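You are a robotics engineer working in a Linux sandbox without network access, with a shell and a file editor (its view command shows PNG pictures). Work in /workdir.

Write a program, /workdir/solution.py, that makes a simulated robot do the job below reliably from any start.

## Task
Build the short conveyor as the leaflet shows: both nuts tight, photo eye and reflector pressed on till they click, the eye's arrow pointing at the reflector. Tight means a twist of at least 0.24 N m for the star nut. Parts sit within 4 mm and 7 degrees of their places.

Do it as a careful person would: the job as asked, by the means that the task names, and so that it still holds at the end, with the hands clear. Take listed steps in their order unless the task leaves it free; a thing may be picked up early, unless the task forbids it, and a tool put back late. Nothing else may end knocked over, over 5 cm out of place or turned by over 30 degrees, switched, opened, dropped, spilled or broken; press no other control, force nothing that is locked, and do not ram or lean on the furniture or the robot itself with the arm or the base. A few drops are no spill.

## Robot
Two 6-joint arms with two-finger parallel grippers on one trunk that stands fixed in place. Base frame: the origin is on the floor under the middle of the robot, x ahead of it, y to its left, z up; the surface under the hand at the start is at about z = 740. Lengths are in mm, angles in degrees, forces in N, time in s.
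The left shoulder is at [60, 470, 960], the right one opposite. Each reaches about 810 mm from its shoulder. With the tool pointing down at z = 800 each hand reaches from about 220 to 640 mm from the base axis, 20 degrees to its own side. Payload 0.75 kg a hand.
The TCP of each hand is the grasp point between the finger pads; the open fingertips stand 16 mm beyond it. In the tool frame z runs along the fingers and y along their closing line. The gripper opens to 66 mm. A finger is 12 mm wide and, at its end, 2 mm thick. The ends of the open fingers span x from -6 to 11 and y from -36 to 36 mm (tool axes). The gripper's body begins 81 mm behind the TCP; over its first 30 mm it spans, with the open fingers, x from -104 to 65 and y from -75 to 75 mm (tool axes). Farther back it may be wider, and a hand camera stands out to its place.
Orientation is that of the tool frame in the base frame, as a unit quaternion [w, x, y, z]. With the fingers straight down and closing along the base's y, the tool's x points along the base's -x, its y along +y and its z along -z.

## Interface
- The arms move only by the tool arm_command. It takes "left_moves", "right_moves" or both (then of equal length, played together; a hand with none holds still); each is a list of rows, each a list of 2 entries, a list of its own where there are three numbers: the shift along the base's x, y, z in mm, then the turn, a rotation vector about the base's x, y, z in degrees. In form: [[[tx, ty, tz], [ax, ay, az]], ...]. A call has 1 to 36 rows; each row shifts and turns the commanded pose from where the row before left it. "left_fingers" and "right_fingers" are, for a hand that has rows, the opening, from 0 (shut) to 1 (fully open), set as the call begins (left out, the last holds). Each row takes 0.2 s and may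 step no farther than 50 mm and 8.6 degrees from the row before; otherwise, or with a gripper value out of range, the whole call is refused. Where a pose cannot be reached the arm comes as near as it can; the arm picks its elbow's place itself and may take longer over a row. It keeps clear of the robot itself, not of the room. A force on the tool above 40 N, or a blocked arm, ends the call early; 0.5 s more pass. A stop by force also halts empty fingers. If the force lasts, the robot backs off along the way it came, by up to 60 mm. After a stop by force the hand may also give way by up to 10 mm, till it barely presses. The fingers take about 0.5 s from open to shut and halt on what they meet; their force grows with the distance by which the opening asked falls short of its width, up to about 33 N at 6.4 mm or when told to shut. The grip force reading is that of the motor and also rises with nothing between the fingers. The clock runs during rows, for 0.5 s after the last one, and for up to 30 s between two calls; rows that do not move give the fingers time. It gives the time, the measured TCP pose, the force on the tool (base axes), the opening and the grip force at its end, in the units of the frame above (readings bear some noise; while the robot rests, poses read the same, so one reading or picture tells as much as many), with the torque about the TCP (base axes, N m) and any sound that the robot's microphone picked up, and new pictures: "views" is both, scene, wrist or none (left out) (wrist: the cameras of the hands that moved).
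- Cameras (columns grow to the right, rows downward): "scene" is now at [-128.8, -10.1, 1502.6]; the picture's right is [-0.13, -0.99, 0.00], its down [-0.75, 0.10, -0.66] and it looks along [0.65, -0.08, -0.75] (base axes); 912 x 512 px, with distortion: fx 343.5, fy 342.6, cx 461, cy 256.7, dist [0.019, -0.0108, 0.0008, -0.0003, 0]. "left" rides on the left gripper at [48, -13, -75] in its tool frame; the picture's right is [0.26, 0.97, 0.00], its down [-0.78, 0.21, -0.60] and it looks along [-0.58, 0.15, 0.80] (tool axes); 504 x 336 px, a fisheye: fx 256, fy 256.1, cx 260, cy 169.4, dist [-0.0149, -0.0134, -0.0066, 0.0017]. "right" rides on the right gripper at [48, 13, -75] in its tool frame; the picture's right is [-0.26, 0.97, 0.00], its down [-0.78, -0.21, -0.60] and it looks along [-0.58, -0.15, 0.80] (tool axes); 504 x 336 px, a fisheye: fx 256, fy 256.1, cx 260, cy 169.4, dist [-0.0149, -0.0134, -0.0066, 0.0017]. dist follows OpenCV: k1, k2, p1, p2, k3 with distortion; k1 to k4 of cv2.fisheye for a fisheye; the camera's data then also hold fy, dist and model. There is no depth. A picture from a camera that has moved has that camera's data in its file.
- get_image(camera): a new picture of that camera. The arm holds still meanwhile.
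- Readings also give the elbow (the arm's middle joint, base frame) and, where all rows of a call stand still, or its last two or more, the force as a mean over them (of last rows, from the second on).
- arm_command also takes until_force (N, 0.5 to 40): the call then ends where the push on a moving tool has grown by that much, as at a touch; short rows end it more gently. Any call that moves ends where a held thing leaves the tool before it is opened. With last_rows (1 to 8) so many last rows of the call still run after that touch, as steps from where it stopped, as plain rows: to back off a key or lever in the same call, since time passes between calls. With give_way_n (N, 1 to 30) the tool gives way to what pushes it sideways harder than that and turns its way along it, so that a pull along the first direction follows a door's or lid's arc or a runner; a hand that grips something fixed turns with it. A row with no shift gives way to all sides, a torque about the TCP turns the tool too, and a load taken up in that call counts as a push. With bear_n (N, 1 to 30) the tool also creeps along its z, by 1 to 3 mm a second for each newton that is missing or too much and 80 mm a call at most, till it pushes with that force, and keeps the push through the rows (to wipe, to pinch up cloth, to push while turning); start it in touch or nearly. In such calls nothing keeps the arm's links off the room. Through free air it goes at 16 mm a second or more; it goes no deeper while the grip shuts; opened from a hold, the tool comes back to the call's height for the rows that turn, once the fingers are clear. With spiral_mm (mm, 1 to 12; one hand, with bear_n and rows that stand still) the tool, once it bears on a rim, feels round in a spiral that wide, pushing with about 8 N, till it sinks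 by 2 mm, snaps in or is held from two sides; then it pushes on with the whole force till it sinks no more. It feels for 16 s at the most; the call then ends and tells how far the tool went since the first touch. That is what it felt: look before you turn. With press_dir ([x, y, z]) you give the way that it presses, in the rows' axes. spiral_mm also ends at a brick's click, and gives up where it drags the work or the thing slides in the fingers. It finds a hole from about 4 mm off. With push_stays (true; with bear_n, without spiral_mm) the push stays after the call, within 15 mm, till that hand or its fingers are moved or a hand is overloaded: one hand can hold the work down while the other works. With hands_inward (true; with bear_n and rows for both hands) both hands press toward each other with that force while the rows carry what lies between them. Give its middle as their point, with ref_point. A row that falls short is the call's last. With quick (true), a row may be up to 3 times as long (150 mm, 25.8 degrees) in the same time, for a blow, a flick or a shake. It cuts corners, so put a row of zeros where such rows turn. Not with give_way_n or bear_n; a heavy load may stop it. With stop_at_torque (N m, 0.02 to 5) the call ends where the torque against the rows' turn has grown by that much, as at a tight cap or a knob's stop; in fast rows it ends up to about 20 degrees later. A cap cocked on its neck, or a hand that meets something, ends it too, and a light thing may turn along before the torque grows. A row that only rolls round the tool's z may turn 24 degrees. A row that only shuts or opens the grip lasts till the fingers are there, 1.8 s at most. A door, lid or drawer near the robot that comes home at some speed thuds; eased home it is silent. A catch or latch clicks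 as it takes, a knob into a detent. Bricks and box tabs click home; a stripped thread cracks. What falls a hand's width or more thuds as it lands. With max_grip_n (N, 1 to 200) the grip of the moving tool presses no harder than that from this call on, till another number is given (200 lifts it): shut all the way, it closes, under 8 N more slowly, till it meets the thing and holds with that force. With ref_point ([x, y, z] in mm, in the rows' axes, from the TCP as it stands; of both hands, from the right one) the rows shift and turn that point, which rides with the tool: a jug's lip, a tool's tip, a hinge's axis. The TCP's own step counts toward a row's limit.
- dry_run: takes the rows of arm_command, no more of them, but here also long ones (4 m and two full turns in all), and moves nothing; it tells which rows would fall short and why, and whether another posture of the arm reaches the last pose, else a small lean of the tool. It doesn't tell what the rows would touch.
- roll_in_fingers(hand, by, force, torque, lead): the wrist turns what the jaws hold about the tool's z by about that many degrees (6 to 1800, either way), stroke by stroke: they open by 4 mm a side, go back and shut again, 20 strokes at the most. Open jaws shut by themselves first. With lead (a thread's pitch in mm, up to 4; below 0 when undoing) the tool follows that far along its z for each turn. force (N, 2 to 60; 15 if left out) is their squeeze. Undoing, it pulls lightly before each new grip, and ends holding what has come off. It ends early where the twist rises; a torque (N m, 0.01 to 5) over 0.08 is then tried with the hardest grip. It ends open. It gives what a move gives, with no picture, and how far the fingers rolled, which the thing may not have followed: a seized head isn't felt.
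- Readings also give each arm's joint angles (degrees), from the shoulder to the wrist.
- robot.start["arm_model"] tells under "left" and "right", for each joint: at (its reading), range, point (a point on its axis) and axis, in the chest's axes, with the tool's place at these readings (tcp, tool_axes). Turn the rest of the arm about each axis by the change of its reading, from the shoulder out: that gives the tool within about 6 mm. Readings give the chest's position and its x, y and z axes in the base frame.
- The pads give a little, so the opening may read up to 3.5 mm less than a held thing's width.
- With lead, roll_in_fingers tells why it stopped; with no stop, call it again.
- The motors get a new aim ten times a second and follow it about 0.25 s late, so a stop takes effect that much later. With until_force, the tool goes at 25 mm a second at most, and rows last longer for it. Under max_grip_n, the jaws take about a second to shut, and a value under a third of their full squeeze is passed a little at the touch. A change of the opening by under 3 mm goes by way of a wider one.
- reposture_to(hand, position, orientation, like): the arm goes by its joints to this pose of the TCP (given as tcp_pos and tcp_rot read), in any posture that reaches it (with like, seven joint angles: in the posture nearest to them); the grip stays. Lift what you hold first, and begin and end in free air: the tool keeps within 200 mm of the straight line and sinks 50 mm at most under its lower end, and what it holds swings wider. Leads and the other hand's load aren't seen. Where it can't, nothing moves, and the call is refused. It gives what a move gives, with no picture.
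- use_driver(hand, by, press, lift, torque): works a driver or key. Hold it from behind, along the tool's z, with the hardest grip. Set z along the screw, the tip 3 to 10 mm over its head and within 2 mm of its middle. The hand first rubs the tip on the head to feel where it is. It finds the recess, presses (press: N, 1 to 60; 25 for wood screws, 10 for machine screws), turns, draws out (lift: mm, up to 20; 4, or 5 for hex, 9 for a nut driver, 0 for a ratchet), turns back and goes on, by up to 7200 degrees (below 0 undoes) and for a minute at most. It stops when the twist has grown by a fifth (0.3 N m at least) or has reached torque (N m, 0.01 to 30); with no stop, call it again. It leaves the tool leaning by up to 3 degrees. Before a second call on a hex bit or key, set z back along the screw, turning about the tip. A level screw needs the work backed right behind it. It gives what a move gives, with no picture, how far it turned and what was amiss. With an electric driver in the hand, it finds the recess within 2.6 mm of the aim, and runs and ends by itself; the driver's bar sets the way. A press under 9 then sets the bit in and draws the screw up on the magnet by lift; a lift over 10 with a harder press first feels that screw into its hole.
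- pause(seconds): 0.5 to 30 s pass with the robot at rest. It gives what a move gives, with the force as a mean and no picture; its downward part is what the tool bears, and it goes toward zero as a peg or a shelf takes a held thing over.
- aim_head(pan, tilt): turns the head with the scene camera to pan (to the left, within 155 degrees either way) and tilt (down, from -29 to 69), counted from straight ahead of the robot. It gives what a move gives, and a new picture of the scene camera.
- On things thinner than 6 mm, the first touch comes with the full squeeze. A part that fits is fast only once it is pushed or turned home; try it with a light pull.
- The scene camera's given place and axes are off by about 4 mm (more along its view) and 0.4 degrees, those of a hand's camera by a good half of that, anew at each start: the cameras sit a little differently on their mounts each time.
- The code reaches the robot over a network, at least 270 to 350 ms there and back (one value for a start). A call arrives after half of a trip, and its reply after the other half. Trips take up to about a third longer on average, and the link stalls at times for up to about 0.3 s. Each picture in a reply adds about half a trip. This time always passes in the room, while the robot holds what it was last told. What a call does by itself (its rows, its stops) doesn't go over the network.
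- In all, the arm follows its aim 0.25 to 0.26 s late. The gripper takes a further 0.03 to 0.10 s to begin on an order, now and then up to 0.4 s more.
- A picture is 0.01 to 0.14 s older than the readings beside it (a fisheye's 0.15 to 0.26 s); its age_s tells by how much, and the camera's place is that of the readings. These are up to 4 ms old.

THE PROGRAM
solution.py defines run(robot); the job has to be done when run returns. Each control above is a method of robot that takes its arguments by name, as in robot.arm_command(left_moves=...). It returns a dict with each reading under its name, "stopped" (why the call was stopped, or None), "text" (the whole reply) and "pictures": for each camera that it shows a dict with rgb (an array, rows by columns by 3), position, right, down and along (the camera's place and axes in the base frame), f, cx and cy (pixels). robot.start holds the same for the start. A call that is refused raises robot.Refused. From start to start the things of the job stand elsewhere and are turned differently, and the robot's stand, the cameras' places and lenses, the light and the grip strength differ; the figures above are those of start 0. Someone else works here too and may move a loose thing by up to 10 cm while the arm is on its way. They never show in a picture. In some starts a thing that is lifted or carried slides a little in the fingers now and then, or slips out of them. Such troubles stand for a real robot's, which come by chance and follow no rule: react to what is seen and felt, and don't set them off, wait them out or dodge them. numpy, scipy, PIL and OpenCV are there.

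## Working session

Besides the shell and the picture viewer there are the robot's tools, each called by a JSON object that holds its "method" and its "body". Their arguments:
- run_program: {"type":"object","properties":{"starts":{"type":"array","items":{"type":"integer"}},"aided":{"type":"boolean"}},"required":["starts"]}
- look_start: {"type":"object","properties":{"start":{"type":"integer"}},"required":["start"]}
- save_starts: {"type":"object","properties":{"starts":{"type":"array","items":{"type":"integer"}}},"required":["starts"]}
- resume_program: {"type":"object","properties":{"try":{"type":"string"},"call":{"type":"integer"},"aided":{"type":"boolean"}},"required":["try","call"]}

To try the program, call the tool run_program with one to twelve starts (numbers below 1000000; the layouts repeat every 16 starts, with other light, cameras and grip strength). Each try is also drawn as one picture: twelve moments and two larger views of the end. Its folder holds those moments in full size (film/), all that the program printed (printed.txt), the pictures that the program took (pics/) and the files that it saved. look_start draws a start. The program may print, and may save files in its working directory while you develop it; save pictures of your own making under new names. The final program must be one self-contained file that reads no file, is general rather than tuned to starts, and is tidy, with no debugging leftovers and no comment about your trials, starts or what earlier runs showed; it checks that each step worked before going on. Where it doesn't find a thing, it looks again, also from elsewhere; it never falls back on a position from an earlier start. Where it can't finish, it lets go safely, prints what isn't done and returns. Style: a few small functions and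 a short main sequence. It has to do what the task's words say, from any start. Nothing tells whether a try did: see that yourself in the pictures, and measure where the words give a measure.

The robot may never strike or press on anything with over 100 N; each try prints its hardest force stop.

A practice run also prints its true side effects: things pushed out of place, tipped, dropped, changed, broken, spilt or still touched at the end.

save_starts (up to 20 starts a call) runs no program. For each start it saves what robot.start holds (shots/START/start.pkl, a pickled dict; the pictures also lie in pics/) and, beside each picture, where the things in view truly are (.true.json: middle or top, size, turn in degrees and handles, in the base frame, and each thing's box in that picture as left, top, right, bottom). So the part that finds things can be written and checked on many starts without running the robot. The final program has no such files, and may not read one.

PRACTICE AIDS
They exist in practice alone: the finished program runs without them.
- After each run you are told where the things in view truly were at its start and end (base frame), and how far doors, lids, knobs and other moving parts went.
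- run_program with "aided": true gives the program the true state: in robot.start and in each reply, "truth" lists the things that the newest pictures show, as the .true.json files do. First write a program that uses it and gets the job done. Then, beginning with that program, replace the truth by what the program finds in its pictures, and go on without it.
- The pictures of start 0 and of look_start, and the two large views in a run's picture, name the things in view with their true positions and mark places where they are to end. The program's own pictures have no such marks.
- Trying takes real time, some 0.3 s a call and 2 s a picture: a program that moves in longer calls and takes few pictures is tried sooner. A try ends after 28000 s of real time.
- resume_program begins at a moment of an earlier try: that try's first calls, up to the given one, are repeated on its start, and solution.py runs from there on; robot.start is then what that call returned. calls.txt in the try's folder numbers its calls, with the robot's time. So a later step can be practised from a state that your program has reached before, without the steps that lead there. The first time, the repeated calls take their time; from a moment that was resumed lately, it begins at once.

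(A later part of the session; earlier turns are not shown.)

```bash
cd /workdir; cat src/e_bench.py src/f_plan.py src/g_calib.py
```

```text
# ---------------------------------------------------------------- the bench

CELL = 4.0
GRID = np.stack(np.meshgrid(np.arange(120, 1100, CELL), np.arange(-900, 900, CELL), [BENCH], indexing="ij"), -1)[:, :, 0]


def signed_distance(mask):
    """How far each cell of a map lies outside the mask; inside it, below zero."""
    mask = mask.astype(np.uint8)
    return CELL * (cv2.distanceTransform(1 - mask, cv2.DIST_L2, 5) - cv2.distanceTransform(mask, cv2.DIST_L2, 5))


def cells(points):
    index = ((points[..., :2] - GRID[0, 0, :2]) / CELL).round().astype(int).clip(0, np.array(GRID.shape[:2]) - 1)
    return index[..., 0], index[..., 1]


def filled(mask):
    return cv2.fillConvexPoly(np.zeros(mask.shape, np.uint8), cv2.convexHull(cv2.findNonZero(np.uint8(mask))), 1)


def blobs(mask, smallest):
    """The connected pieces of a mask with at least so many pixels, the largest first."""
    _, labels, stats, _ = cv2.connectedComponentsWithStats(np.uint8(mask))
    return [labels == k + 1 for k in np.argsort(-stats[1:, 4]) if stats[k + 1, 4] >= smallest]


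def footprints(bodies):
    """A map of the bench cells that lie under the bodies."""
    mask = np.zeros(GRID.shape[:2], np.uint8)
    for shape, place in bodies:
        cv2.fillConvexPoly(mask, cv2.convexHull(np.int32(np.column_stack(cells(apply(place, shape.corners))[::-1]))), 1)
    return mask


class Bench:
    """Maps of the bench top and of the leaflet and bins on it, made from a scene picture."""

    def __init__(self, view):
        green = cv2.morphologyEx(view.painted("green"), cv2.MORPH_OPEN, np.ones((3, 3)))
        top, uv = filled(np.any(blobs(green, 0.25 * blobs(green, 1)[0].sum()), axis=0)), view.project(GRID)
        fixed = np.zeros_like(top)
        for mask, smallest, beyond in ((view.painted("white") * (view.hsv[..., 2] > 0.6), 1500, 1000),
                                       (view.painted("red"), 250, 10)):
            for blob in blobs(cv2.morphologyEx(mask, cv2.MORPH_CLOSE, np.ones((3, 3))), smallest):
                if (filled(blob) & (1 - top)).sum() > beyond:
                    fixed |= cv2.dilate(filled(blob), np.ones((3, 3)))
        self.inside = -signed_distance(sample(top, uv))
        self.clear = signed_distance(sample(fixed, uv))
        self.room = np.minimum(self.inside, self.clear)
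        self.pixels = top & (1 - fixed)

    def gap(self, body):
        """The room between a body and the bench top or what stands fixed on it; the leaflet leans back."""
        points = apply(body[1], body[0].points)
        height = points[:, 2] - BENCH
        return min((self.clear[cells(points)] + 0.25 * height).min(), 2 * height.min())


def search(view, kind):
    """The best (score, place) of a kind anywhere on the bench."""
    colour = sample(view.painted(kind.paint) * view.open, view.project(GRID))
    size = np.ptp(kind.patch.corners, axis=0)[:2].max()
    amount, rough = cv2.GaussianBlur(colour, (0, 0), min(size, 80) / 4 / CELL), []
    yaws = range(0, 360 if kind is FRAME else 180, 30 if size < 60 else 10)
    least, radius = max(0.35 * amount.max(), 0.02), 0.5 * size + (170 if kind is FRAME else 15)
    while amount.max() > least and len(rough) < 8:
        centre = GRID[np.unravel_index(amount.argmax(), amount.shape)][:2]
        rough.append(view.match(kind, centre, radius, kind.rests()[0], yaws))
        amount[(np.abs(GRID[..., :2] - centre) < radius).all(2)] = 0
    return max((view.find(kind, place[:2, 3], 30) for _, place in sorted(rough, key=first)[-2:]),
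               key=first, default=(0.0, None))


def find_parts(view, kinds):
    """A Thing for each of the kinds that shows; what is found is left out of the further search."""
    things = []
    for kind in kinds:
        score, place = search(view, kind)
        if score > 0.35:
            things.append(Thing(kind, place if kind is NUT else view.settle(kind, place)[1]))
            view.leave_out([things[-1].body])
    return things


# ---------------------------------------------------------------- planning

def crowding(room):
    return 10 / max(room, 0.7) - 10 / AMPLE


@functools.cache
def assembly(fitted):
    """The frame with so many of its seats filled."""
    solids = [apply(seat.place, solid) for seat in SEATS[:fitted] for solid in seat.kind.shape.solids]
    return Shape(frame_solids() + solids, step=4, crease=0.5, lowest=3)


@dataclasses.dataclass(eq=False)
class Seat:
    """A place on the frame, how deep its part goes in, how far the tool may lean, and how high it lets go."""
    kind: Kind
    place: np.ndarray
    depth: float
    lean: float
    drop: float = 0

    def crowding(self):
        """For each turn and grip, the cost of the hand's nearness to the assembly and of looking away from it."""
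        tools = self.kind.tools(shift(z=self.drop) @ self.place, "hold")
        cost = np.full(tools.shape[:2], 3 * HARD)
        for index in zip(*np.nonzero(-tools[..., 2, 2] > np.cos(np.radians(self.lean)))):
            body = hand(self.kind.grips[index[1]].width + 2), tools[index]
            outward = max(0, unit(-tools[index][:2, 0]) @ unit(self.place[:2, 3]) + 0.5) * (self.kind.shape.radius < 60)
            cost[index] = crowding(gap(body, [(assembly(SEATS.index(self)), np.eye(4))])) + 1.5 * outward
        return cost

    def costs(self, arm, frame):
        """For each turn and grip, the cost of fitting the part with the frame at this place."""
        cost = self.crowding + arm.strain(self.kind.tools(frame @ self.place, "hold"), self.kind.weight)
        return cost + 20 * (cost > HARD)


SEATS = [Seat(STOP, shift(STOP_SLOT, 0, 24), 26, 32),
         *(Seat(ROLLER, shift(x, 0, 39), 35, 50, 4) for x in SLOTS[:3]),
         Seat(BRAKE, shift(SLOTS[3], 0, 39), 35, 50, 9),
         *(Seat(BAR, shift(0, y, 50), 34, 32) for y in (RAIL, -RAIL)),
         *(Seat(NUT, shift(0, y, 76), 8, 1) for y in (RAIL, -RAIL)),
         Seat(REFLECTOR, shift(POST[0], -POST[1], 66), 10, 22),
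         Seat(EYE, shift(*POST, 66), 10, 22)]
DETOUR = 2.5  # the cost of putting a part down on the way
Plan = collections.namedtuple("Plan", "cost arm grip pick spot")


def planar(place):
    return np.r_[place[:2, 3], heading(place[:3, 0])]


def on_bench_all(poses):
    return np.array([on_bench(*each) for each in poses])


def least(room, kind, places):
    """The least value of a map along the rim of a kind's footprint, for each of the places."""
    corners = kind.shape.corners[ConvexHull(kind.shape.corners[:, :2]).vertices]
    rim = np.vstack([np.linspace(a, b, 2 + int(np.linalg.norm(b - a) / 15))
                     for a, b in zip(corners, np.roll(corners, 1, 0))])
    return room[cells(rim @ np.swapaxes(places[..., :3, :3], -1, -2) + places[..., None, :3, 3])].min(-1)


class Layout:
    """What stands where on the bench, and how it is best moved."""

    def __init__(self, arms, bench, things):
        self.arms, self.bench, self.fitted = arms, bench, 0
        self.frame, *self.parts = things
        rollers = footprints([part.body for part in self.parts if part.kind.raised])
        self.cradle = signed_distance(filled(rollers) if rollers.any() else rollers)

    @property
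    def assembly(self):
        return assembly(self.fitted), self.frame.place

    def others(self, thing):
        return [part.body for part in self.parts if part is not thing] + [self.assembly] * (thing is not self.frame)

    def gap(self, body, thing):
        """The room round a body that belongs to the handling of a thing."""
        return min(gap(body, self.others(thing) + [(TRUNK, np.eye(4))]), self.bench.gap(body))

    def stand_costs(self, places):
        """For each of these places of the frame, the cost of filling its empty seats there."""
        overhang = -least(self.bench.inside, FRAME, places)
        cost = 1.5 * (overhang > 18) + overhang.clip(0) / 40 + (overhang - 75).clip(0) ** 2 / 50
        cost += 60 / least(self.cradle, FRAME, places).clip(1, None)
        for seat in SEATS[self.fitted:]:
            arms = self.arms
            if seat.kind.raised:
                arms = [min(arms, key=lambda arm: self.cradle[cells(arm.shoulder)])]
            cost += np.min([seat.costs(arm, places).min((-2, -1)) for arm in arms], axis=0)
        return cost

    def stand(self):
        """The place on the bench at which the frame's seats are best within reach."""
        places = on_bench_all(itertools.product(range(375, 480, 10), range(-45, 46, 15), (170, 180, 190, 200)))
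        return places[self.stand_costs(places).argmin()]

    def frame_at_stand(self):
        here, there = self.stand_costs(np.array([self.frame.place, self.stand]))
        return here < there + (HARD if self.fitted else 3.5)

    def way_to_stand(self):
        """Places of the frame on its way to the stand, bowed to keep clear of other things."""
        start, t = planar(self.frame.place), np.linspace(0, 1, 60)[:, None]
        change = planar(self.stand) - start
        change[2] = wrap(change[2])
        parts = [signed_distance(footprints([part.body])) for part in self.parts]

        def cost(way):
            fixed = least(np.minimum(self.cradle, self.bench.clear + 15), FRAME, way).clip(None, 30)
            return (np.sum([least(room, FRAME, way).min() < 20 for room in parts]) - fixed.min() / 4
                    - fixed.mean() / 4 + np.linalg.norm(np.diff(way[:, :2, 3], axis=0), axis=1).sum() / 100)

        bows = itertools.product((0, -0.25 * abs(change[0])), np.array([0, -0.3, 0.3, -0.6]) * abs(change[2]), [0])
        return min((on_bench_all(start + t * change + np.sin(np.pi * t) * bow) for bow in bows), key=cost)

    def drag_grips(self, way):
        """As much of the way as two grips on the frame allow, and these grips."""
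        tools = FRAME.tools(way, "hold")[:, 0]
        crowded = [crowding(min(gap((hand(grip.opening), grip.pick), [(self.assembly[0], np.eye(4))]),
                                self.gap((hand(grip.opening), tool), self.frame)))
                   for grip, tool in zip(FRAME.grips, tools[0])]
        left, right = (np.maximum.accumulate(arm.strain(tools)) + crowded for arm in self.arms)
        cost = left[:, :, None] + right[:, None]
        for points in (tools[..., :3, 3], tools[..., :3, 3] - 140 * tools[..., :3, 2]):
            apart = points[:, :, None] - points[:, None]
            near = (np.linalg.norm(apart, axis=-1) < 225) | (apart[..., 1] < -20)
            cost += 100 * np.logical_or.accumulate(near)
        done = np.linspace(0, 1, len(way))
        last = np.argmin(cost.min((1, 2)) - 8 * done - 3 * (done == 1) + 100 * (done < 0.15))
        indices = np.unravel_index(cost[last].argmin(), cost.shape[1:])
        return way[:last + 1], {arm: FRAME.grips[index] for arm, index in zip(self.arms, indices)}

    def pick_costs(self, arm, part):
        """For each turn and grip, the cost of picking a part up."""
        tools = part.kind.tools(part.place, "pick")
        cost = arm.strain(tools, part.kind.weight) + [grip.cost for grip in part.kind.grips]
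        cost += (3 - np.einsum("...ij,ij", tools[..., :3, :3], arm.tool[:3, :3])) / 20
        for index in zip(*np.nonzero(cost < HARD)):
            cost[index] += crowding(self.gap((hand(part.kind.grips[index[1]].opening), tools[index]), part))
        return cost + 20 * (cost > HARD)

    def plan(self, part, seat, way):
        """The best next move of a part toward its seat: into it, or to a spot clear of the frame's way."""
        kind, swept = part.kind, signed_distance(footprints([(FRAME.shape, place) for place in way]))
        picks = {arm: self.pick_costs(arm, part) for arm in self.arms}
        fits = {arm: seat.costs(arm, way[-1]).min(0) for arm in self.arms}
        fits = {arm: cost + (cost - 1).clip(0) ** 2 * (not kind.raised) for arm, cost in fits.items()}
        in_the_way = len(way) > 1 and least(swept, kind, part.place) < 20

        def plan_for(cost, arm, grip, spot=None):
            pick = kind.tools(part.place, "pick")[picks[arm][:, grip].argmin(), grip]
            return Plan(cost, arm, grip, pick, spot)

        totals = [(picks[arm].min(0) + fits[arm] + 100 * in_the_way, arm) for arm in self.arms]
        best = min((plan_for(total.min(), arm, total.argmin()) for total, arm in totals), key=first)
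        if best.cost < 2 * DETOUR or kind.raised:
            return best
        for cost, arm, grip, spot in self.detours(part, picks, fits, swept):
            tools = kind.tools(spot, "hold")[:, grip]
            body = hand(kind.grips[grip].opening), tools[arm.strain(tools).argmin()]
            best = min(best, plan_for(cost + crowding(self.gap(body, part)), arm, grip, spot), key=first)
        return best

    def nearest(self, parts, seat, way):
        return min((part for part in parts if part.kind is seat.kind), key=lambda part: self.plan(part, seat, way).cost)

    def spots(self, part):
        """Free places for a part on the bench, and the room round each."""
        yaws = range(0, 360 // min(len(part.kind.alike), 6), 30)
        spots = on_bench_all(itertools.product(range(270, 640, 25), range(-660, 661, 30), yaws))
        room = np.minimum.reduce([self.bench.room + 10, self.cradle, signed_distance(footprints(self.others(part)))])
        free = least(room, part.kind, spots)
        chosen = np.nonzero(free > 25)[0]
        chosen = chosen[::1 + len(chosen) // 1200]
        return spots[chosen], free[chosen]

    def free_spot(self, load):
        spots, free = self.spots(load.part)
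        apart = np.linalg.norm(spots[:, :2, 3] - load.arm.tool[:2, 3], axis=1)
        strain = load.arm.strain(load.tool_for(spots[:, None] @ load.part.kind.alike)).min(1)
        return spots[np.argmin(strain + 100 / free + apart / 200)]

    def detours(self, part, picks, fits, swept):
        """The most promising (cost, arm, grip, spot) for putting a part down on the bench."""
        kind, (spots, free) = part.kind, self.spots(part)
        apart = np.linalg.norm(spots[:, :2, 3] - part.place[:2, 3], axis=1)
        own = DETOUR + 40 / free + apart / 500 + 100 * (apart < 40)
        margin = least(swept, kind, spots)
        holds = {arm: arm.strain(kind.tools(spots, "hold")).min(1) for arm in self.arms}
        for arm, other in itertools.product(self.arms, repeat=2):
            onward = (holds[other] + fits[other]).min(1) + 40 / margin.clip(1, None) + 100 * (margin < 35)
            if other is not arm:
                onward = np.minimum(onward, holds[other].min(1) + fits[other].min() + 3 * DETOUR)
            total = picks[arm].min(0) + holds[arm] + (own + onward)[:, None]
            for spot in np.argsort(total.min(1))[:12]:
                yield total[spot].min(), arm, total[spot].argmin(), spots[spot]


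# ---------------------------------------------------------------- calibration

def viewpoint(arm, target, swing, lean, distance):
    """A tool pose within reach from which the hand's camera looks toward the target."""
    tool = turn(z=heading(target - arm.shoulder) + arm.side * swing) @ turn(y=-lean) @ DOWN
    camera = tool @ arm.mount
    tool[:3, 3] = target - distance * camera[:3, :3] @ unit(np.array([0, -0.15, 1])) - camera[:3, 3]
    tool[2, 3] = max(tool[2, 3], BENCH + 135)
    while np.linalg.norm(apply(tool, (0, 0, -WRIST)) - arm.shoulder) > 560:
        tool[:3, 3] += 5 * unit((arm.shoulder - tool[:3, 3]) * (1, 1, 0))
    return tool


def solve_offsets(arms, mounts, sights, frame):
    """Sets the joints' offsets and the cameras' mounts so that all sights of the frame agree; gives its place."""
    def errors(x):
        for arm, values in zip(arms, x[3:].reshape(2, 12)):
            arm.offsets, arm.mount = values[:6], mounts[arm] @ from_twist(values[6:])
        misses = []
        for arm, joints, seen in sights:
            ahead = shift(*apply(inv(seen), (0, 0, 200))[:2], 40)
            place = arm.forward(joints + arm.offsets) @ arm.mount @ seen
            misses += list(step_between(on_bench(*x[:3]) @ ahead, place @ ahead) / np.repeat((0.6, 0.15), 3))
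        return np.r_[misses, (x[:3] - planar(frame)) / 20, x[3:] / np.tile(np.repeat((4, 4, 0.5, 0.2), 3), 2)]

    x = least_squares(errors, np.r_[planar(frame), np.zeros(24)], loss="soft_l1").x
    return on_bench(*x[:3]), np.abs(errors(x)[:6 * len(sights)]).reshape(-1, 6).max(1)


def calibrate(hands, frame):
    """Each hand's camera looks at its own fingertips and at the frame from several sides."""
    tour = [(60, 0, 0, 270), (40, 50, 10, 230), (100, -45, 5, 210), (70, 20, 30, 300), (130, -10, -12, 190)]
    shots, mounts = [], {}
    for arm in hands.arms:
        for aside, *angles in tour:
            goal = viewpoint(arm, frame[:3, 3] + (-40, arm.side * aside, 40), *angles)
            hands.move(arm, *[shift(z=80) @ goal] * (aside == tour[0][0]), goal, still=1)
            shots.append((arm, hands.picture(arm), arm.joints))
        brightest = np.max([picture["rgb"] for _, picture, _ in shots[-len(tour):]], axis=0)
        view = View({**shots[-1][1], "rgb": brightest}, arm.mount)
        _, tips = view.fit(fingertips(arm.width), np.eye(4), np.repeat((3, 0.3), 3), (20, 14, 10, 6, 4, 3, 2, 2))
        mounts[arm] = arm.mount = inv(tips) @ arm.mount
        hands.move(arm, shift(z=80) @ goal, arm.parking)
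    for again in (False, True):
        sights = []
        for arm, picture, joints in shots:
            tool = arm.forward(joints + arm.offsets)
            view = View(picture, tool @ arm.mount, [(jaws(66), tool)])
            start = frame if again else view.aligned(FRAME.shape, frame)
            score, place = view.fit(FRAME.shape, start, np.repeat((30, 10), 3), (8, 6, 4, 3, 2, 2))
            if score > 0.6:
                sights.append((arm, joints, inv(view.camera) @ place))
        if min(sum(sight[0] is arm for sight in sights) for arm in hands.arms) < 2 + again:
            raise Trouble("the hands' cameras don't make out the frame")
        frame, _ = solve_offsets(hands.arms, mounts, sights, frame)
    return frame
```

```bash
cd /workdir; cat src/h_job.py src/z_main.py
```

```text
# ---------------------------------------------------------------- handling

NUT_RUN = 7  # how far a nut runs down its stud
TIGHT = 0.36  # the twist, in N m as read, at which a nut is tight with some to spare

@dataclasses.dataclass
class Load:
    """A part in a hand, and its pose in the tool frame."""
    arm: Arm
    part: Thing
    grip: Grip
    held: np.ndarray
    origin: np.ndarray
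    stuck: bool = False

    def tool_for(self, place):
        return place @ inv(self.held)


class Builder:
    """Finds, moves and fits the parts."""

    def __init__(self, robot):
        self.robot, self.hands = robot, Hands(robot)
        self.layout, self.load, self.scene_error = None, None, np.eye(4)

    def scene(self, pan=0):
        picture = self.hands.note(self.robot.aim_head(pan=pan, tilt=50))["pictures"]["scene"]
        return View(picture, self.scene_error @ camera_pose(picture))

    def get_ready(self):
        self.hands.send({arm: arm.commands([arm.parking]) for arm in self.hands.arms}, fingers=66)
        view = self.scene()
        bench = Bench(view)
        view.open = view.open * bench.pixels
        things = find_parts(view, KIT)
        frame = calibrate(self.hands, things[0].place)
        self.scene_error = shift(*(frame - things[0].place)[:2, 3])
        for thing in things:
            thing.place = self.scene_error @ thing.place
        things[0].place = frame
        self.layout = Layout(self.hands.arms, bench, things)

    def survey(self):
        """Looks over the bench, with both hands out of the way, for parts that aren't where they were."""
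        def evidence(part):
            edges, _ = view.fit(part.kind.shape, part.place, (3, 3, 1, 0.3, 0.3, 3), (3, 2, 2))
            return max(view.coloured(part.kind, part.place), edges - 0.15)

        layout = self.layout
        for arm in self.hands.arms:
            self.park(arm)
        view = self.scene()
        view.open = view.open * layout.bench.pixels
        self.find_frame(view)
        view.leave_out([layout.assembly])
        there = {part: evidence(part) for part in layout.parts}
        view.leave_out([part.body for part in there if there[part] > 0.5])
        for part in there:
            for found in find_parts(view, [part.kind]) if there[part] <= 0.5 else ():
                view.blockers.pop()
                if evidence(found) > there[part] + 0.2:
                    part.place = found.place

    def find_frame(self, view):
        """Follows the frame in a scene picture, if it has moved."""
        def fit(start):
            return view.fit(shape, start, (8, 8, 1, 0.3, 0.3, 4), (4, 3, 2, 2))

        shape, expected = self.layout.assembly
        score, place = fit(expected)
        if score < 0.55 and (found := search(view, FRAME)[1]) is not None:
            score, place = max((score, place), fit(view.settle(FRAME, found)[1]), key=first)
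        if np.abs(step_between(expected, place) * (1, 1, 0, 0, 0, 3)).max() > 6:
            self.layout.frame.place = on_bench(*planar(place))

    def park(self, arm):
        if np.linalg.norm((arm.tool - arm.parking)[:3, 3]) > 60:
            self.travel(arm, arm.parking)

    def bodies(self, arm, tool):
        """The hand, and what it holds, at a pose of the tool."""
        load = [(self.load.part.kind.shape, tool @ self.load.held)] if self.load and self.load.arm is arm else []
        return [(hand(round(arm.width)), tool), *load]

    def room(self, arm, tool):
        return min(self.layout.gap(body, self.load and self.load.part) for body in self.bodies(arm, tool))

    def travel(self, arm, goal, **options):
        """Takes the hand to the goal over whatever stands between."""
        start, best = arm.tool, (-np.inf,)
        way = arm.way(start, goal)
        for level in min(start[2, 3], goal[2, 3]) + np.arange(0, 220, 15):
            heights = np.linspace(max(start[2, 3], level), max(goal[2, 3], level), len(way))
            raised = [shift(z=height - tool[2, 3]) @ tool for height, tool in zip(heights, way)]
            room = min(self.room(arm, tool) for tool in raised)
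            best = max(best, (room - level / 50, raised), key=first)
            if room >= AMPLE:
                break
        up, over = best[1][0], best[1][-1]
        if up[2, 3] > start[2, 3] + 5:
            self.hands.move(arm, up, speed=15)
        self.hands.move(arm, over, speed=20 if self.load else 30, **options)
        if over[2, 3] > goal[2, 3] + 5:
            self.hands.move(arm, goal, speed=15)

    def view(self, arm):
        picture = self.hands.picture(arm)
        return View(picture, arm.tool @ arm.mount, [(jaws(round(arm.width)), arm.tool)])

    def look_at(self, arm, part):
        """Corrects the part's place from a picture of the hand's camera."""
        view, kind = self.view(arm), part.kind
        view.blockers.append(self.layout.assembly)
        view.open = view.open * (1 - view.covered(self.layout.others(part)))

        def fit(start):
            score, place = view.fit(kind.shape, start, (5, 5, 2, 0.5, 0.5, 4), (8, 6, 4, 3, 2, 2))
            return score * (view.coloured(kind, place) > 0.6), place

        score, place = fit(part.place)
        if score < 0.75:
            starts = [shift(x, y) @ part.place for x, y in itertools.product(range(-20, 21, 10), repeat=2)]
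            found = [view.find(kind, part.place[:2, 3], radius)[1] for radius in (25, 130)]
            starts += [view.settle(kind, start)[1] for start in found if start is not None]
            score, place = max(map(fit, starts), key=first)
        if score < 0.6:
            raise Trouble(f"the {kind.name} isn't where it was")
        if kind is EYE:
            place = max(place @ HALF_TURNS, key=lambda each: view.brightness(apply(each, ARROW_BASE)))
        part.place = place

    def look_at_frame(self, view):
        """The frame's pose as this arm, bent by its load, has to reckon with it."""
        def fit(start):
            return view.fit(shape, start, (6, 6, 6, 1, 1, 2), (8, 6, 4, 3, 2, 2))

        shape, expected = self.layout.assembly
        score, place = max(fit(expected), fit(shift(z=5) @ expected), key=first)
        if score < 0.65:
            offsets = itertools.product((-9, 0, 9), (-9, 0, 9), [2], [0], [0], (-4, 0, 4))
            score, place = max((score, place), *(fit(stepped(expected, offset)) for offset in offsets), key=first)
        if score < 0.5:
            raise Trouble("the frame isn't where it was")
        self.layout.frame.place = on_bench(*planar(place))
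        return place

    def look_in_hand(self):
        """Finds how the held part sits in the fingers; gives a view of what lies beyond it."""
        load = self.load
        view = self.view(load.arm)
        own = View(view.picture, load.arm.mount, [(jaws(round(load.arm.width)), np.eye(4))])
        shape, down = load.part.kind.shape, -load.arm.tool[2, :3]
        score, held = own.fit(shape, load.held, (1.5, 0.5, 1.5, 0.3, 0.7, 0.3), (4, 3, 2, 2))
        for slid, tipped in itertools.product((0, 4, 8, 13), (0, -6, 6)) if score < 0.7 else ():
            start = shift(*slid * down) @ turn(y=tipped) @ load.held
            other, place = own.fit(shape, start, (3, 0.7, 3, 1, 3, 1), (8, 6, 4, 3, 2, 2))
            score, held = max((score, held), (other - 0.15, place), key=first)
        if score < 0.4 or load.arm.width < 2:
            raise Trouble(f"the {load.part.kind.name} is not in the hand")
        load.held, load.part.place = held, load.arm.tool @ held
        view.blockers.append(load.part.body)
        return view

    def close_in(self, arm, goal, opening):
        """Takes the open fingers along their length to the goal."""
        self.hands.reach(arm, goal @ shift(z=-28), 3, fingers=opening)
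        self.hands.move(arm, goal @ shift(z=-10), speed=8)
        self.hands.reach(arm, goal, 1.5, speed=8)

    def pick(self, part, seat, way):
        """Looks at the part, grips it and gives the plan for it."""
        plan = self.layout.plan(part, seat, way)
        for back in (90, 45, 45, 45):
            arm, last = plan.arm, plan.pick
            self.park(self.hands.left if arm is self.hands.right else self.hands.right)
            self.travel(arm, last @ shift(z=-back), fingers=66)
            self.look_at(arm, part)
            plan = self.layout.plan(part, seat, way)
            if back < 90 and plan.arm is arm and np.abs(step_between(last, plan.pick)).max() < 6:
                break
        grip = part.kind.grips[plan.grip]
        self.close_in(arm, plan.pick, grip.opening)
        off = (inv(plan.pick) @ arm.tool)[:3, 3]
        self.hands.rest([arm], 4, fingers=0)
        if not -6 < arm.width - grip.width < 4 + 10 * (grip.pick != grip.hold).any():
            raise Trouble(f"the fingers missed the {part.kind.name}")
        self.load = Load(arm, part, grip, inv(grip.hold @ shift(off[0], 0, off[2])), part.place)
        return plan

    def let_go(self, arm, opening):
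        self.load = None
        self.hands.rest([arm], 3, fingers=opening)
        self.hands.move(arm, arm.tool @ shift(z=-45), speed=10)

    def put_down(self, spot):
        load, arm = self.load, self.load.arm
        spot = min(spot @ load.part.kind.alike, key=lambda place: arm.strain(load.tool_for(place)))
        self.travel(arm, load.tool_for(shift(z=30) @ spot))
        self.look_in_hand()
        self.hands.reach(arm, load.tool_for(shift(z=12) @ spot), 3)
        self.hands.move(arm, load.tool_for(shift(z=-1) @ spot), speed=5)
        load.part.place = spot
        self.let_go(arm, load.grip.opening)

    def outlook(self, over):
        """A tool pose near this one from which the camera sees enough of the frame past the held part."""
        arm, best = self.load.arm, (np.inf,)
        point = apply(inv(self.layout.frame.place) @ over, self.load.held[:3, 3])
        for aside in sorted(itertools.product(*[range(-80, 81, 40)] * 2, (0, 30)), key=np.linalg.norm):
            tool = shift(*aside) @ over
            cost = np.linalg.norm(aside) / 200 + (arm.strain(tool) - arm.strain(over)).clip(0) / 10
            if cost < best[0] - 0.15:
                view = View(self.hands.last_picture[arm], tool @ arm.mount, self.bodies(arm, tool))
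                view.blockers[0] = jaws(round(arm.width)), tool
                cost += view.doubt(*self.layout.assembly, point) + crowding(self.room(arm, tool)) / 2
                best = min(best, (cost, tool), key=first)
        return best[1]

    def line_up(self, target, height):
        """Brings the held part to a height over its target on the frame; gives the tool pose for the target."""
        load, arm = self.load, self.load.arm
        self.travel(arm, self.outlook(load.tool_for(shift(z=height + 15) @ self.layout.frame.place @ target)))
        frame = self.look_at_frame(self.look_in_hand())
        self.travel(arm, load.tool_for(shift(z=height + 15) @ frame @ target))
        for _ in range(3):
            view = self.look_in_hand()
            frame = view.fit(self.layout.assembly[0], frame, (1, 1, 1, 0.2, 0.2, 0.2), (3, 2, 2))[1]
            goal = load.tool_for(frame @ target)
            for above in (8, 3, 0):
                self.hands.move(arm, shift(z=height + above) @ goal, speed=8)
            if np.linalg.norm(step_between(arm.tool, goal) * (1, 1, 0, 2, 2, 2)) < 1.5:
                break
            self.hands.move(arm, shift(z=height + 15) @ goal)
        return goal

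    def lower(self, goal, short=3.5):
        """Lets the held part down to the goal, feeling round where it catches; tells whether it got there."""
        def left_over():
            return arm.tool[2, 3] - goal[2, 3]

        arm, goal, catches = self.load.arm, goal.copy(), 0
        while catches < 5 and left_over() > 1:
            height = max(left_over() - 7, 0)
            self.hands.move(arm, shift(z=height) @ goal, speed=5)
            if left_over() < short and height == 0:
                break
            if left_over() > height + short:
                before, catches = left_over(), catches + 1
                if catches % 2:
                    self.hands.press(arm, 8, spiral_mm=4)
                else:
                    self.hands.press(arm, 8, *(stepped(arm.tool, (0, 0, 0, 0, 0, yaw)) for yaw in (1, 2, 0, -1, -2, 0)))
                if left_over() < before - 2:
                    goal[:2, 3] = arm.tool[:2, 3]
        return left_over() < short

    def insert(self, goal):
        """Brings the held part home, or a nut onto its stud; tells whether it went."""
        hands, arm, kind = self.hands, self.load.arm, self.load.part.kind
        if kind in (EYE, REFLECTOR):
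            hands.sounds = ""
            self.lower(shift(z=4) @ goal)
            hands.press(arm, 20)
            return hands.clicked
        if not self.lower(shift(z=NUT_RUN * (kind is NUT)) @ goal):
            return False
        if kind is BAR:
            hands.press(arm, 8)
        if kind is NUT:
            hands.press(arm, 6, spiral_mm=3)
        return True

    def screw(self, height):
        """Turns the gripped nut down its stud, stroke by stroke, with the TCP at this height, until it is tight."""
        def steady():
            goal = shift(*nut.place[:2, 3], height) @ turn(z=heading(arm.tool[:3, 1]) - 90) @ DOWN
            if np.linalg.norm(step_between(arm.tool, goal)) > 3:
                hands.reach(arm, goal, 1.5)
                hands.centre(arm)

        hands, arm, nut = self.hands, self.load.arm, self.load.part
        nut.place, self.load = arm.tool @ self.load.held, None
        hands.centre(arm)
        for _ in range(13):
            if hands.roll(arm, max(155 - arm.rolled, 1), 4.2, stop_at_torque=0.3)["stopped"]:
                if any(hands.roll(arm, 3)[arm.name + "_moment"][2] > TIGHT for _ in range(4)):
                    return
            hands.rest([arm], 2, fingers=50)
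            steady()
            hands.roll(arm, -60 * ((arm.rolled + 165) // 60))
            steady()
            hands.rest([arm], 4, fingers=0)
        raise Trouble("the star nut doesn't get tight")

    def fit(self, seat, grip):
        """Sets the held part into its seat and lets go of it."""
        load, arm, kind = self.load, self.load.arm, seat.kind
        target = shift(z=seat.drop) @ seat.place @ kind.alike[seat.costs(arm, self.layout.frame.place)[:, grip].argmin()]
        for _ in range(3):
            goal = self.line_up(target, seat.depth - seat.drop + 3)
            if self.insert(goal):
                break
            self.hands.move(arm, shift(z=seat.depth + 15) @ arm.tool, speed=8)
        else:
            raise Trouble(f"the {kind.name} doesn't go into its seat")
        load.part.place = self.layout.frame.place @ shift(z=-seat.drop) @ target
        if kind is NUT:
            self.screw(goal[2, 3] + 1)
        self.let_go(arm, load.grip.width + (5 if kind is BRAKE else 10))
        self.check(arm, load.part, seat)

    def check(self, arm, part, seat):
        """Looks whether the part sits in its seat, and if so counts it as fitted."""
        self.hands.rest([arm], 2, fingers=66)
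        view, target = self.view(arm), inv(self.layout.frame.place) @ part.place
        view.blockers.append(part.body)
        frame = self.look_at_frame(view)
        view.blockers[-1] = self.layout.assembly[0], frame
        score, part.place = view.fit(part.kind.shape, frame @ target, (3, 3, 3, 2, 2, 2))
        self.layout.parts.remove(part)
        self.layout.fitted += 1

    def drag(self, way):
        """Two hands take the frame along as much of the way as their reach allows."""
        hands, layout = self.hands, self.layout
        way, grips = layout.drag_grips(way)
        for arm, grip in grips.items():
            self.travel(arm, way[0] @ grip.pick @ shift(z=-70), fingers=grip.opening + 8)
            self.close_in(arm, self.look_at_frame(self.view(arm)) @ grip.pick, grip.opening + 8)
        hands.rest(hands.arms, 4, fingers=0)
        holds = {arm: inv(way[0]) @ arm.tool for arm in grips}
        try:
            for places in (way[1:], way[-1:]):
                hands.send({arm: arm.commands(places @ hold) for arm, hold in holds.items()})
        finally:
            ends = [planar(arm.tool @ inv(hold)) for arm, hold in holds.items()]
            layout.frame.place = on_bench(*np.mean(ends, axis=0)[:2], ends[0][2] + wrap(ends[1][2] - ends[0][2]) / 2)
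        for arm in grips:
            hands.relax(arm)
        hands.rest(hands.arms, 3, fingers=42)
        hands.send({arm: arm.commands([arm.tool @ shift(z=-60)], 15) for arm in grips})
        self.look_at_frame(self.view(hands.left))

    def carry(self, part, seat, way):
        plan = self.pick(part, seat, way)
        if plan.spot is not None:
            self.put_down(plan.spot)
        elif len(way) > 1:
            self.let_go(plan.arm, 66)
        else:
            self.fit(seat, plan.grip)

    def step(self):
        """Clears the frame's way, takes the frame to its stand, or brings the next part toward its seat."""
        layout = self.layout
        if layout.frame_at_stand():
            seat, way = SEATS[layout.fitted], [layout.frame.place]
            return self.carry(layout.nearest(layout.parts, seat, way), seat, way)
        way, waiting = layout.way_to_stand(), list(layout.parts)
        for seat in sorted(SEATS[layout.fitted:], key=lambda seat: seat.kind is not BAR):
            if not seat.kind.raised:
                part = layout.nearest(waiting, seat, way)
                waiting.remove(part)
                if layout.plan(part, seat, way).spot is not None:
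                    return self.carry(part, seat, way)
        self.drag(way)

    def clear_hands(self):
        """Puts down what is still held after a trouble, and draws low hands back."""
        load = self.load
        if load and abs(load.arm.width - load.grip.width) < 6 and not load.stuck:
            load.stuck = True
            self.put_down(load.origin if load.part.kind.raised else self.layout.free_spot(load))
        self.load = None
        for arm in self.hands.arms:
            if arm.tool[2, 3] < BENCH + 130:
                self.let_go(arm, min(arm.width + 14, 66))


def run(robot):
    builder, troubles = Builder(robot), 0
    builder.get_ready()
    while builder.layout.fitted < len(SEATS) and troubles < 8:
        try:
            builder.clear_hands()
            builder.survey()
            builder.step()
        except Trouble as trouble:
            print("Trouble:", trouble)
            troubles += 1
    builder.clear_hands()
    builder.survey()
    for seat in SEATS[builder.layout.fitted:]:
        print("Not done: the", seat.kind.name)
```

```bash
cd /workdir; cat dev/rec.py dev/tail.py dev/x_nut.py dev/ev.sh dev/show.sh dev/nut.sh dev/sol.py dev/ed.py dev/rd.py; nproc; free -g
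```

```text
# ---- dev recorder
import pickle as _pk, time as _tm
np.set_printoptions(precision=1, suppress=True, linewidth=170)
class Rec:
    def __init__(s,robot):
        s.r=robot; s.start=robot.start; s.Refused=robot.Refused; s.f=open('log.pkl','wb'); s.n=0; s.tag=''; s.t=0
        s.put('start',{},robot.start)
    def put(s,name,kw,out):
        o=dict(out)
        o['pictures']={c:{**p,'rgb':cv2.imencode('.png',p['rgb'])[1]} for c,p in (out.get('pictures') or {}).items()}
        _pk.dump((s.n,s.tag,name,kw,o),s.f); s.f.flush(); s.t=out.get('time_s',s.t)
    def __getattr__(s,name):
        def call(**kw):
            out=getattr(s.r,name)(**kw); s.n+=1; s.put(name,kw,out); return out
        return call
_L=[]
def log(*a):
    if not _L: _L.append(open('dev.txt','w'))
    print(*a,file=_L[0],flush=True)

# ---- dev tracing
import os as _os, traceback as _tb
_best={}; _R=[None]; _depth=[0]; _fits=[]
_os.makedirs('ov',exist_ok=True); cv2.setNumThreads(1)
def _short(x):
    if isinstance(x,np.ndarray) and x.shape==(4,4): return str(np.r_[x[:3,3],heading(x[:3,0]),np.degrees(np.arccos(min(1,abs(x[2,2]))))])
    if isinstance(x,Thing): return x.kind.name+_short(x.place)
    if isinstance(x,Arm): return x.name
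    if isinstance(x,Seat): return f'seat{SEATS.index(x)}'
    if isinstance(x,tuple) and hasattr(x,'_fields') and 'spot' in x._fields: return f'plan({x.cost:.1f} {x.arm.name} g{x.grip} {_short(x.pick)} {None if x.spot is None else planar(x.spot)})'
    if isinstance(x,(int,float,bool,str,np.floating,np.bool_)): return str(round(float(x),1)) if isinstance(x,float) else str(x)
    return ''
_DZ={'conveyor frame':42,'guide bar':13,'star nut':10,'end stop':30,'photo eye':19,'reflector':22}
def _true(b,name,P):
    T=[t for t in b.hands.reply.get('truth') or [] if name in t['name'] and 'cradle' not in t['name']]
    if T:
        t=min(T,key=lambda t:np.linalg.norm(t['centre']-P[:3,3])); c=apply(P,(0,0,_DZ.get(t['name'],0)))
        log(' '*_depth[0]+' T',name,'est-true',c-t['centre'],'yaw %.1f true %.0f tilt %.0f'%(heading(P[:3,0]),t['yaw'],t['tilt']),np.array(t['centre']))
def _truth(b,name,a,r):
    if name=='look_at': _true(b,a[1].kind.name,a[1].place)
    if name=='look_in_hand': _true(b,b.load.part.kind.name,b.load.part.place)
    if name=='look_at_frame': _true(b,'frame',r)
    if name=='check': _true(b,a[1].kind.name,a[1].place); _true(b,'frame',b.layout.frame.place)
def _trace(cls,name):
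    f=getattr(cls,name)
    def g(self,*a,**k):
        log(' '*_depth[0]+f'>{name} #{_R[0].n} t{_R[0].t:.0f}',*[_short(x) for x in a]); _depth[0]+=1; _R[0].tag=name
        try: r=f(self,*a,**k)
        except Trouble as e: log(' '*_depth[0]+f'!{name}',e); raise
        finally: _depth[0]-=1
        if name in('look_at','look_in_hand','look_at_frame','check'): _truth(self,name,a,r)
        if _short(r): log(' '*_depth[0]+f'<{name}',_short(r))
        return r
    setattr(cls,name,g)
for _n in [n for n,f in vars(Builder).items() if callable(f) and n[0]!='_' and n not in('view','park','bodies','room','scene')]: _trace(Builder,_n)
_fit=View.fit
def _fit2(self,shape,place,spread,*a):
    sc,P=_fit(self,shape,place,spread,*a)
    if __import__('sys')._getframe(1).f_code.co_name not in('settle','evidence') and __import__('sys')._getframe(2).f_code.co_name!='settle':
        n=f'{_R[0].n:04d}_{sum(x==_R[0].n for x in _fits)}'; _fits.append(_R[0].n)
        if sc>=_best.get((_R[0].n,id(shape)),0): log(' '*_depth[0]+f'fit {n} {sc:.2f}',step_between(place,P)); _best[_R[0].n,id(shape)]=sc+.01
        _pk.dump((self.camera,place,P,sc,_R[0].tag,self.edges(shape,P)[1].astype(np.float32)),open(f'ov/{n}.pkl','wb'))
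    return sc,P
View.fit=_fit2
_move=Hands.move
def _move2(self,arm,*goals,**k):
    r=_move(self,arm,*goals,**k); log(' '*_depth[0]+f'. #{_R[0].n} z{goals[-1][2,3]-BENCH:.0f} err',step_between(goals[-1],arm.tool),'F',np.array(r[arm.name+'_wrist_force']).round(),'w',arm.width,'Mz',r[arm.name+'_moment'][2],r['stopped'] or ''); return r
Hands.move=_move2
_roll=Hands.roll
def _roll2(self,arm,angle,*a,**k):
    b=arm.tool; j=arm.joints[5]; r=_roll(self,arm,angle,*a,**k); T=[(t['centre'][2],t['yaw']) for t in r.get('truth') or [] if 'nut' in t['name'] and np.linalg.norm(t['centre']-arm.tool[:3,3])<50]
    log(' '*_depth[0]+f'o #{_R[0].n} by {arm.joints[5]-j:.0f} z{arm.tool[2,3]-BENCH:.0f} d',(arm.tool-b)[:3,3],'tilt',np.degrees(arm.tool[:2,2]),'F',np.array(r[arm.name+'_wrist_force']).round(),'w',arm.width,'Mz',r[arm.name+'_moment'][2],T,(r['stopped'] or '')[:50]); return r
Hands.roll=_roll2
_press=Hands.press
def _press2(self,arm,force,*a,**k):
    b=arm.tool; r=_press(self,arm,force,*a,**k)
    log(' '*_depth[0]+f'p #{_R[0].n} {force} {k or ""} z{arm.tool[2,3]-BENCH:.1f} d',(arm.tool-b)[:3,3],'F',r.get(arm.name+'_mean force'),'went',r.get(f'the {arm.name} tool went since the first touch'),r.get('heard',''),(r['stopped'] or '')[:50]); return r
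Hands.press=_press2
_note=Hands.note
def _note2(self,r):
    _note(self,r)
    extra=[l for l in r['text'].split('\n') if not any(l.startswith(p) for p in('time_s','left','right','chest','head ','The picture','pictures','stops so far'))and l.strip()]
    if extra: log(' '*_depth[0]+f'~ #{_R[0].n}',' | '.join(extra)[:400])
    return r
Hands.note=_note2
_run=run
def run(robot):
    _R[0]=Rec(robot); t0=_tm.process_time()
    try: _run(_R[0])
    except Exception: log(_tb.format_exc()); print(_tb.format_exc()[-200:])
    print('sim',round(_R[0].t),'cpu',round(_tm.process_time()-t0))

_S=int(_os.getcwd().split('start')[-1])
if _S%16 in (2,3,4,9): del SEATS[:9]
else: del SEATS[:5]
_screw=Builder.screw
def _screw2(self,*a):
    r=_screw(self,*a); h=self.hands; arm=self.load.arm
    if arm.name=='left': return r
    h.rest([arm],2,views='wrist')
    for k in range(14):
        h.roll(arm,3)
        if 'crack' in h.reply['text'] or abs(h.reply[arm.name+'_moment'][2])>1.5: break
    h.relax(arm)
    return r
Builder.screw=_screw2
#!/bin/bash
# events of a run
grep -E "^ >carry|^ >drag|^ *!step|^ *~" runs/$1/dev.txt | sed -E 's/ +/ /g; s/\[ /[/g; s/ \]/]/g; s/stopped in row/STOP/; s/\(the readings are.*//; s/; the commanded pose is.*//; s/the (left|right) tool went since the first touch//; s/it sank and bears again, or is held from two sides/sank/; s/the force on the tool passed its limit at//' | cut -c1-${2:-110}
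#!/bin/bash
# show.sh run from to  (call numbers)
awk -v a=$2 -v b=$3 '{ if (match($0,/#[0-9]+/)) n=substr($0,RSTART+1,RLENGTH-1)+0; if (n>=a && n<=b) print }' /workdir/runs/$1/dev.txt | sed -E 's/ +/ /g; s/\[ /[/g; s/ \]/]/g; s/stopped in row/STOP/; s/\(the readings are.*//; s/; the commanded pose is.*//' | grep -v "^ ~ #[0-9]* STOP" | grep -vE "^ (File|[~^]+|return|try:|self\.|r=|raise|builder\.|goal =)|^Traceback|^During|^$" | cut -c1-${4:-150}
#!/bin/bash
awk '/>carry.*star nut/{f=1} />carry.*(guide|plain|brake|end|refl|photo)|>drag/{f=0} f' runs/$1/dev.txt | grep -E "<pick|!step|>screw|>check|T star|^ *p #" | awk '/T star/{t=$0;next} {if(t&&/pick|step/)print t; t=""; print}' | sed -E 's/ +/ /g; s/\[ /[/g; s/ \]/]/g; s/stopped in row/STOP/; s/\(the readings are.*//; s/; the commanded pose is.*//; s/star nut est-true//' | cut -c1-100 | head -${2:-12}
import glob,sys,os,time,json,pickle
sys.path.insert(0,'/workdir/dev')
for _f in sorted(glob.glob('/workdir/src/[a-z]_*.py')):
    exec(compile(open(_f).read(),_f,'exec'))
from lg import *
np.set_printoptions(precision=2, suppress=True, linewidth=170)
def overlay(v,items,s=2,rot=True):
    im=cv2.resize(v.picture['rgb'][:,:,::-1],None,fx=s,fy=s,interpolation=cv2.INTER_CUBIC)
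    for it in items:
        for u in v.edges(it[0],it[1])[1]: cv2.circle(im,(int((u[0]+.5)*s*16-8),int((u[1]+.5)*s*16-8)),12,it[2] if len(it)>2 else (255,0,255),-1,cv2.LINE_AA,4)
    return np.ascontiguousarray(im[::-1,::-1]) if rot and v.picture['model']=='fisheye' else im
def sheet(ims,cols,out='/tmp/a.png',scale=1):
    H=max(i.shape[0] for i in ims);W=max(i.shape[1] for i in ims)
    ims=[np.pad(i,((0,H-i.shape[0]),(0,W-i.shape[1]),(0,0))) for i in ims]
    while len(ims)%cols: ims.append(np.zeros_like(ims[0]))
    im=np.vstack([np.hstack(ims[i:i+cols]) for i in range(0,len(ims),cols)])
    cv2.imwrite(out,cv2.resize(im,None,fx=scale,fy=scale,interpolation=cv2.INTER_AREA))
def scatter(x,y,cols,sizes,title,W=400,H=210,yr=None):
    im=np.full((H,W,3),255,np.uint8); x0,x1=x.min(),x.max()+1e-6; y0,y1=yr or (y.min(),y.max()+1e-6)
    st=10**np.floor(np.log10((y1-y0)/2)); st*=(5 if (y1-y0)/st>15 else 1)
    for g in np.arange(np.ceil(y0/st)*st,y1,st):
        v=int(H-10-(g-y0)/(y1-y0)*(H-25)); cv2.line(im,(0,v),(W,v),(220,220,220)); cv2.putText(im,f'{g:.1f}',(0,v),0,.33,(0,0,0))
    for a,b,c,s in zip(x,y,cols,sizes): cv2.circle(im,(int(30+(a-x0)/(x1-x0)*(W-40)),int(H-10-(b-y0)/(y1-y0)*(H-25))),int(s),tuple(map(int,c)),-1)
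    cv2.putText(im,f'{title} x {x0:.0f}..{x1:.0f}',(40,11),0,.38,(0,0,0)); return im
def sub(p,*pairs):
    p='/workdir/'+('' if '/' in p else 'src/')+p; s=open(p).read()
    for a,b in zip(pairs[::2],pairs[1::2]):
        assert a in s,(p,a)
        s=s.replace(a,b)
    open(p,'w').write(s)
def between(p,a,b,new):
    p='/workdir/'+('' if '/' in p else 'src/')+p; s=open(p).read(); i=s.index(a); j=s.index(b,i) if b else len(s)
    open(p,'w').write(s[:i]+new+s[j:])
import sys; sys.path.insert(0,'/workdir/dev')
from lg import *
np.set_printoptions(precision=1,suppress=True,linewidth=200)
C=calls(sys.argv[1]); a,b=int(sys.argv[2]),int(sys.argv[3]); h=sys.argv[4]; what=sys.argv[5] if len(sys.argv)>5 else None
from scipy.spatial.transform import Rotation as R
for n,tag,name,kw,o in C[a:b+1]:
    q=o[h+'_tcp_rot']; M=R.from_quat(q[1:]+q[:1]).as_matrix()
    k={x:y for x,y in kw.items() if not x.endswith('moves') and x!='hand'}
    T=[(t['centre'],t['yaw'],t['tilt']) for t in o.get('truth') or [] if what and what in t['name']]
    print(n,'%.0fs'%o['time_s'],name[:4],k or '',np.array(o[h+'_tcp_pos']),'yaw %.0f'%np.degrees(np.arctan2(M[1,0],M[0,0])),'j6',o[h+'_joint angles'][6],'w',o[h+'_gripper_width'],'F',np.array(o[h+'_wrist_force']).round(),'Mz',o[h+'_moment'][2],T or '',o.get('sound',''))
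2
               total        used        free      shared  buff/cache   available
Mem:               3           0           3           0           0           3
Swap:              0           0           0
```

```bash
cd /workdir; ls runs | tr '\n' ' ' | cut -c1-2500; echo; grep -l roll_in runs/*/calls.txt; cat dev/lg.py; df -h . | tail -1; du -sh runs
```

```text
002_start14 003_start0 004_start0 006_start0 006_start1 007_start0 007_start16 007_start32 007_start4 008_start0 008_start1 008_start13 008_start14 008_start2 008_start3 008_start4 008_start5 008_start6 008_start7 008_start8 008_start9 009_start12 009_start7 010_start0 010_start5 010_start6 010_start8 011_start0 011_start1 011_start2 011_start4 011_start5 011_start7 012_start0 012_start1 012_start2 012_start4 012_start5 012_start7 013_start0 014_start0 014_start1 014_start5 015_start0 015_start1 015_start2 015_start3 015_start4 015_start5 016_start100 016_start101 016_start102 016_start103 016_start104 016_start105 016_start106 016_start107 016_start108 016_start109 016_start110 016_start111 

runs/012_start0/calls.txt
runs/012_start1/calls.txt
runs/012_start2/calls.txt
runs/012_start7/calls.txt
import pickle,cv2,numpy as np
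def calls(run):
    f=open(f'/workdir/runs/{run}/log.pkl','rb'); out=[]
    while True:
        try: out.append(pickle.load(f))
        except Exception: return out
def pic(o,c):
    p=dict(o['pictures'][c])
    if p['rgb'].ndim<3: p['rgb']=cv2.imdecode(p['rgb'],1)
    return p
def opened(o): return {**o,'pictures':{c:pic(o,c) for c in o['pictures']}}
/dev/vda        252G  2.9G   79G   4% /
1.5G	runs
```

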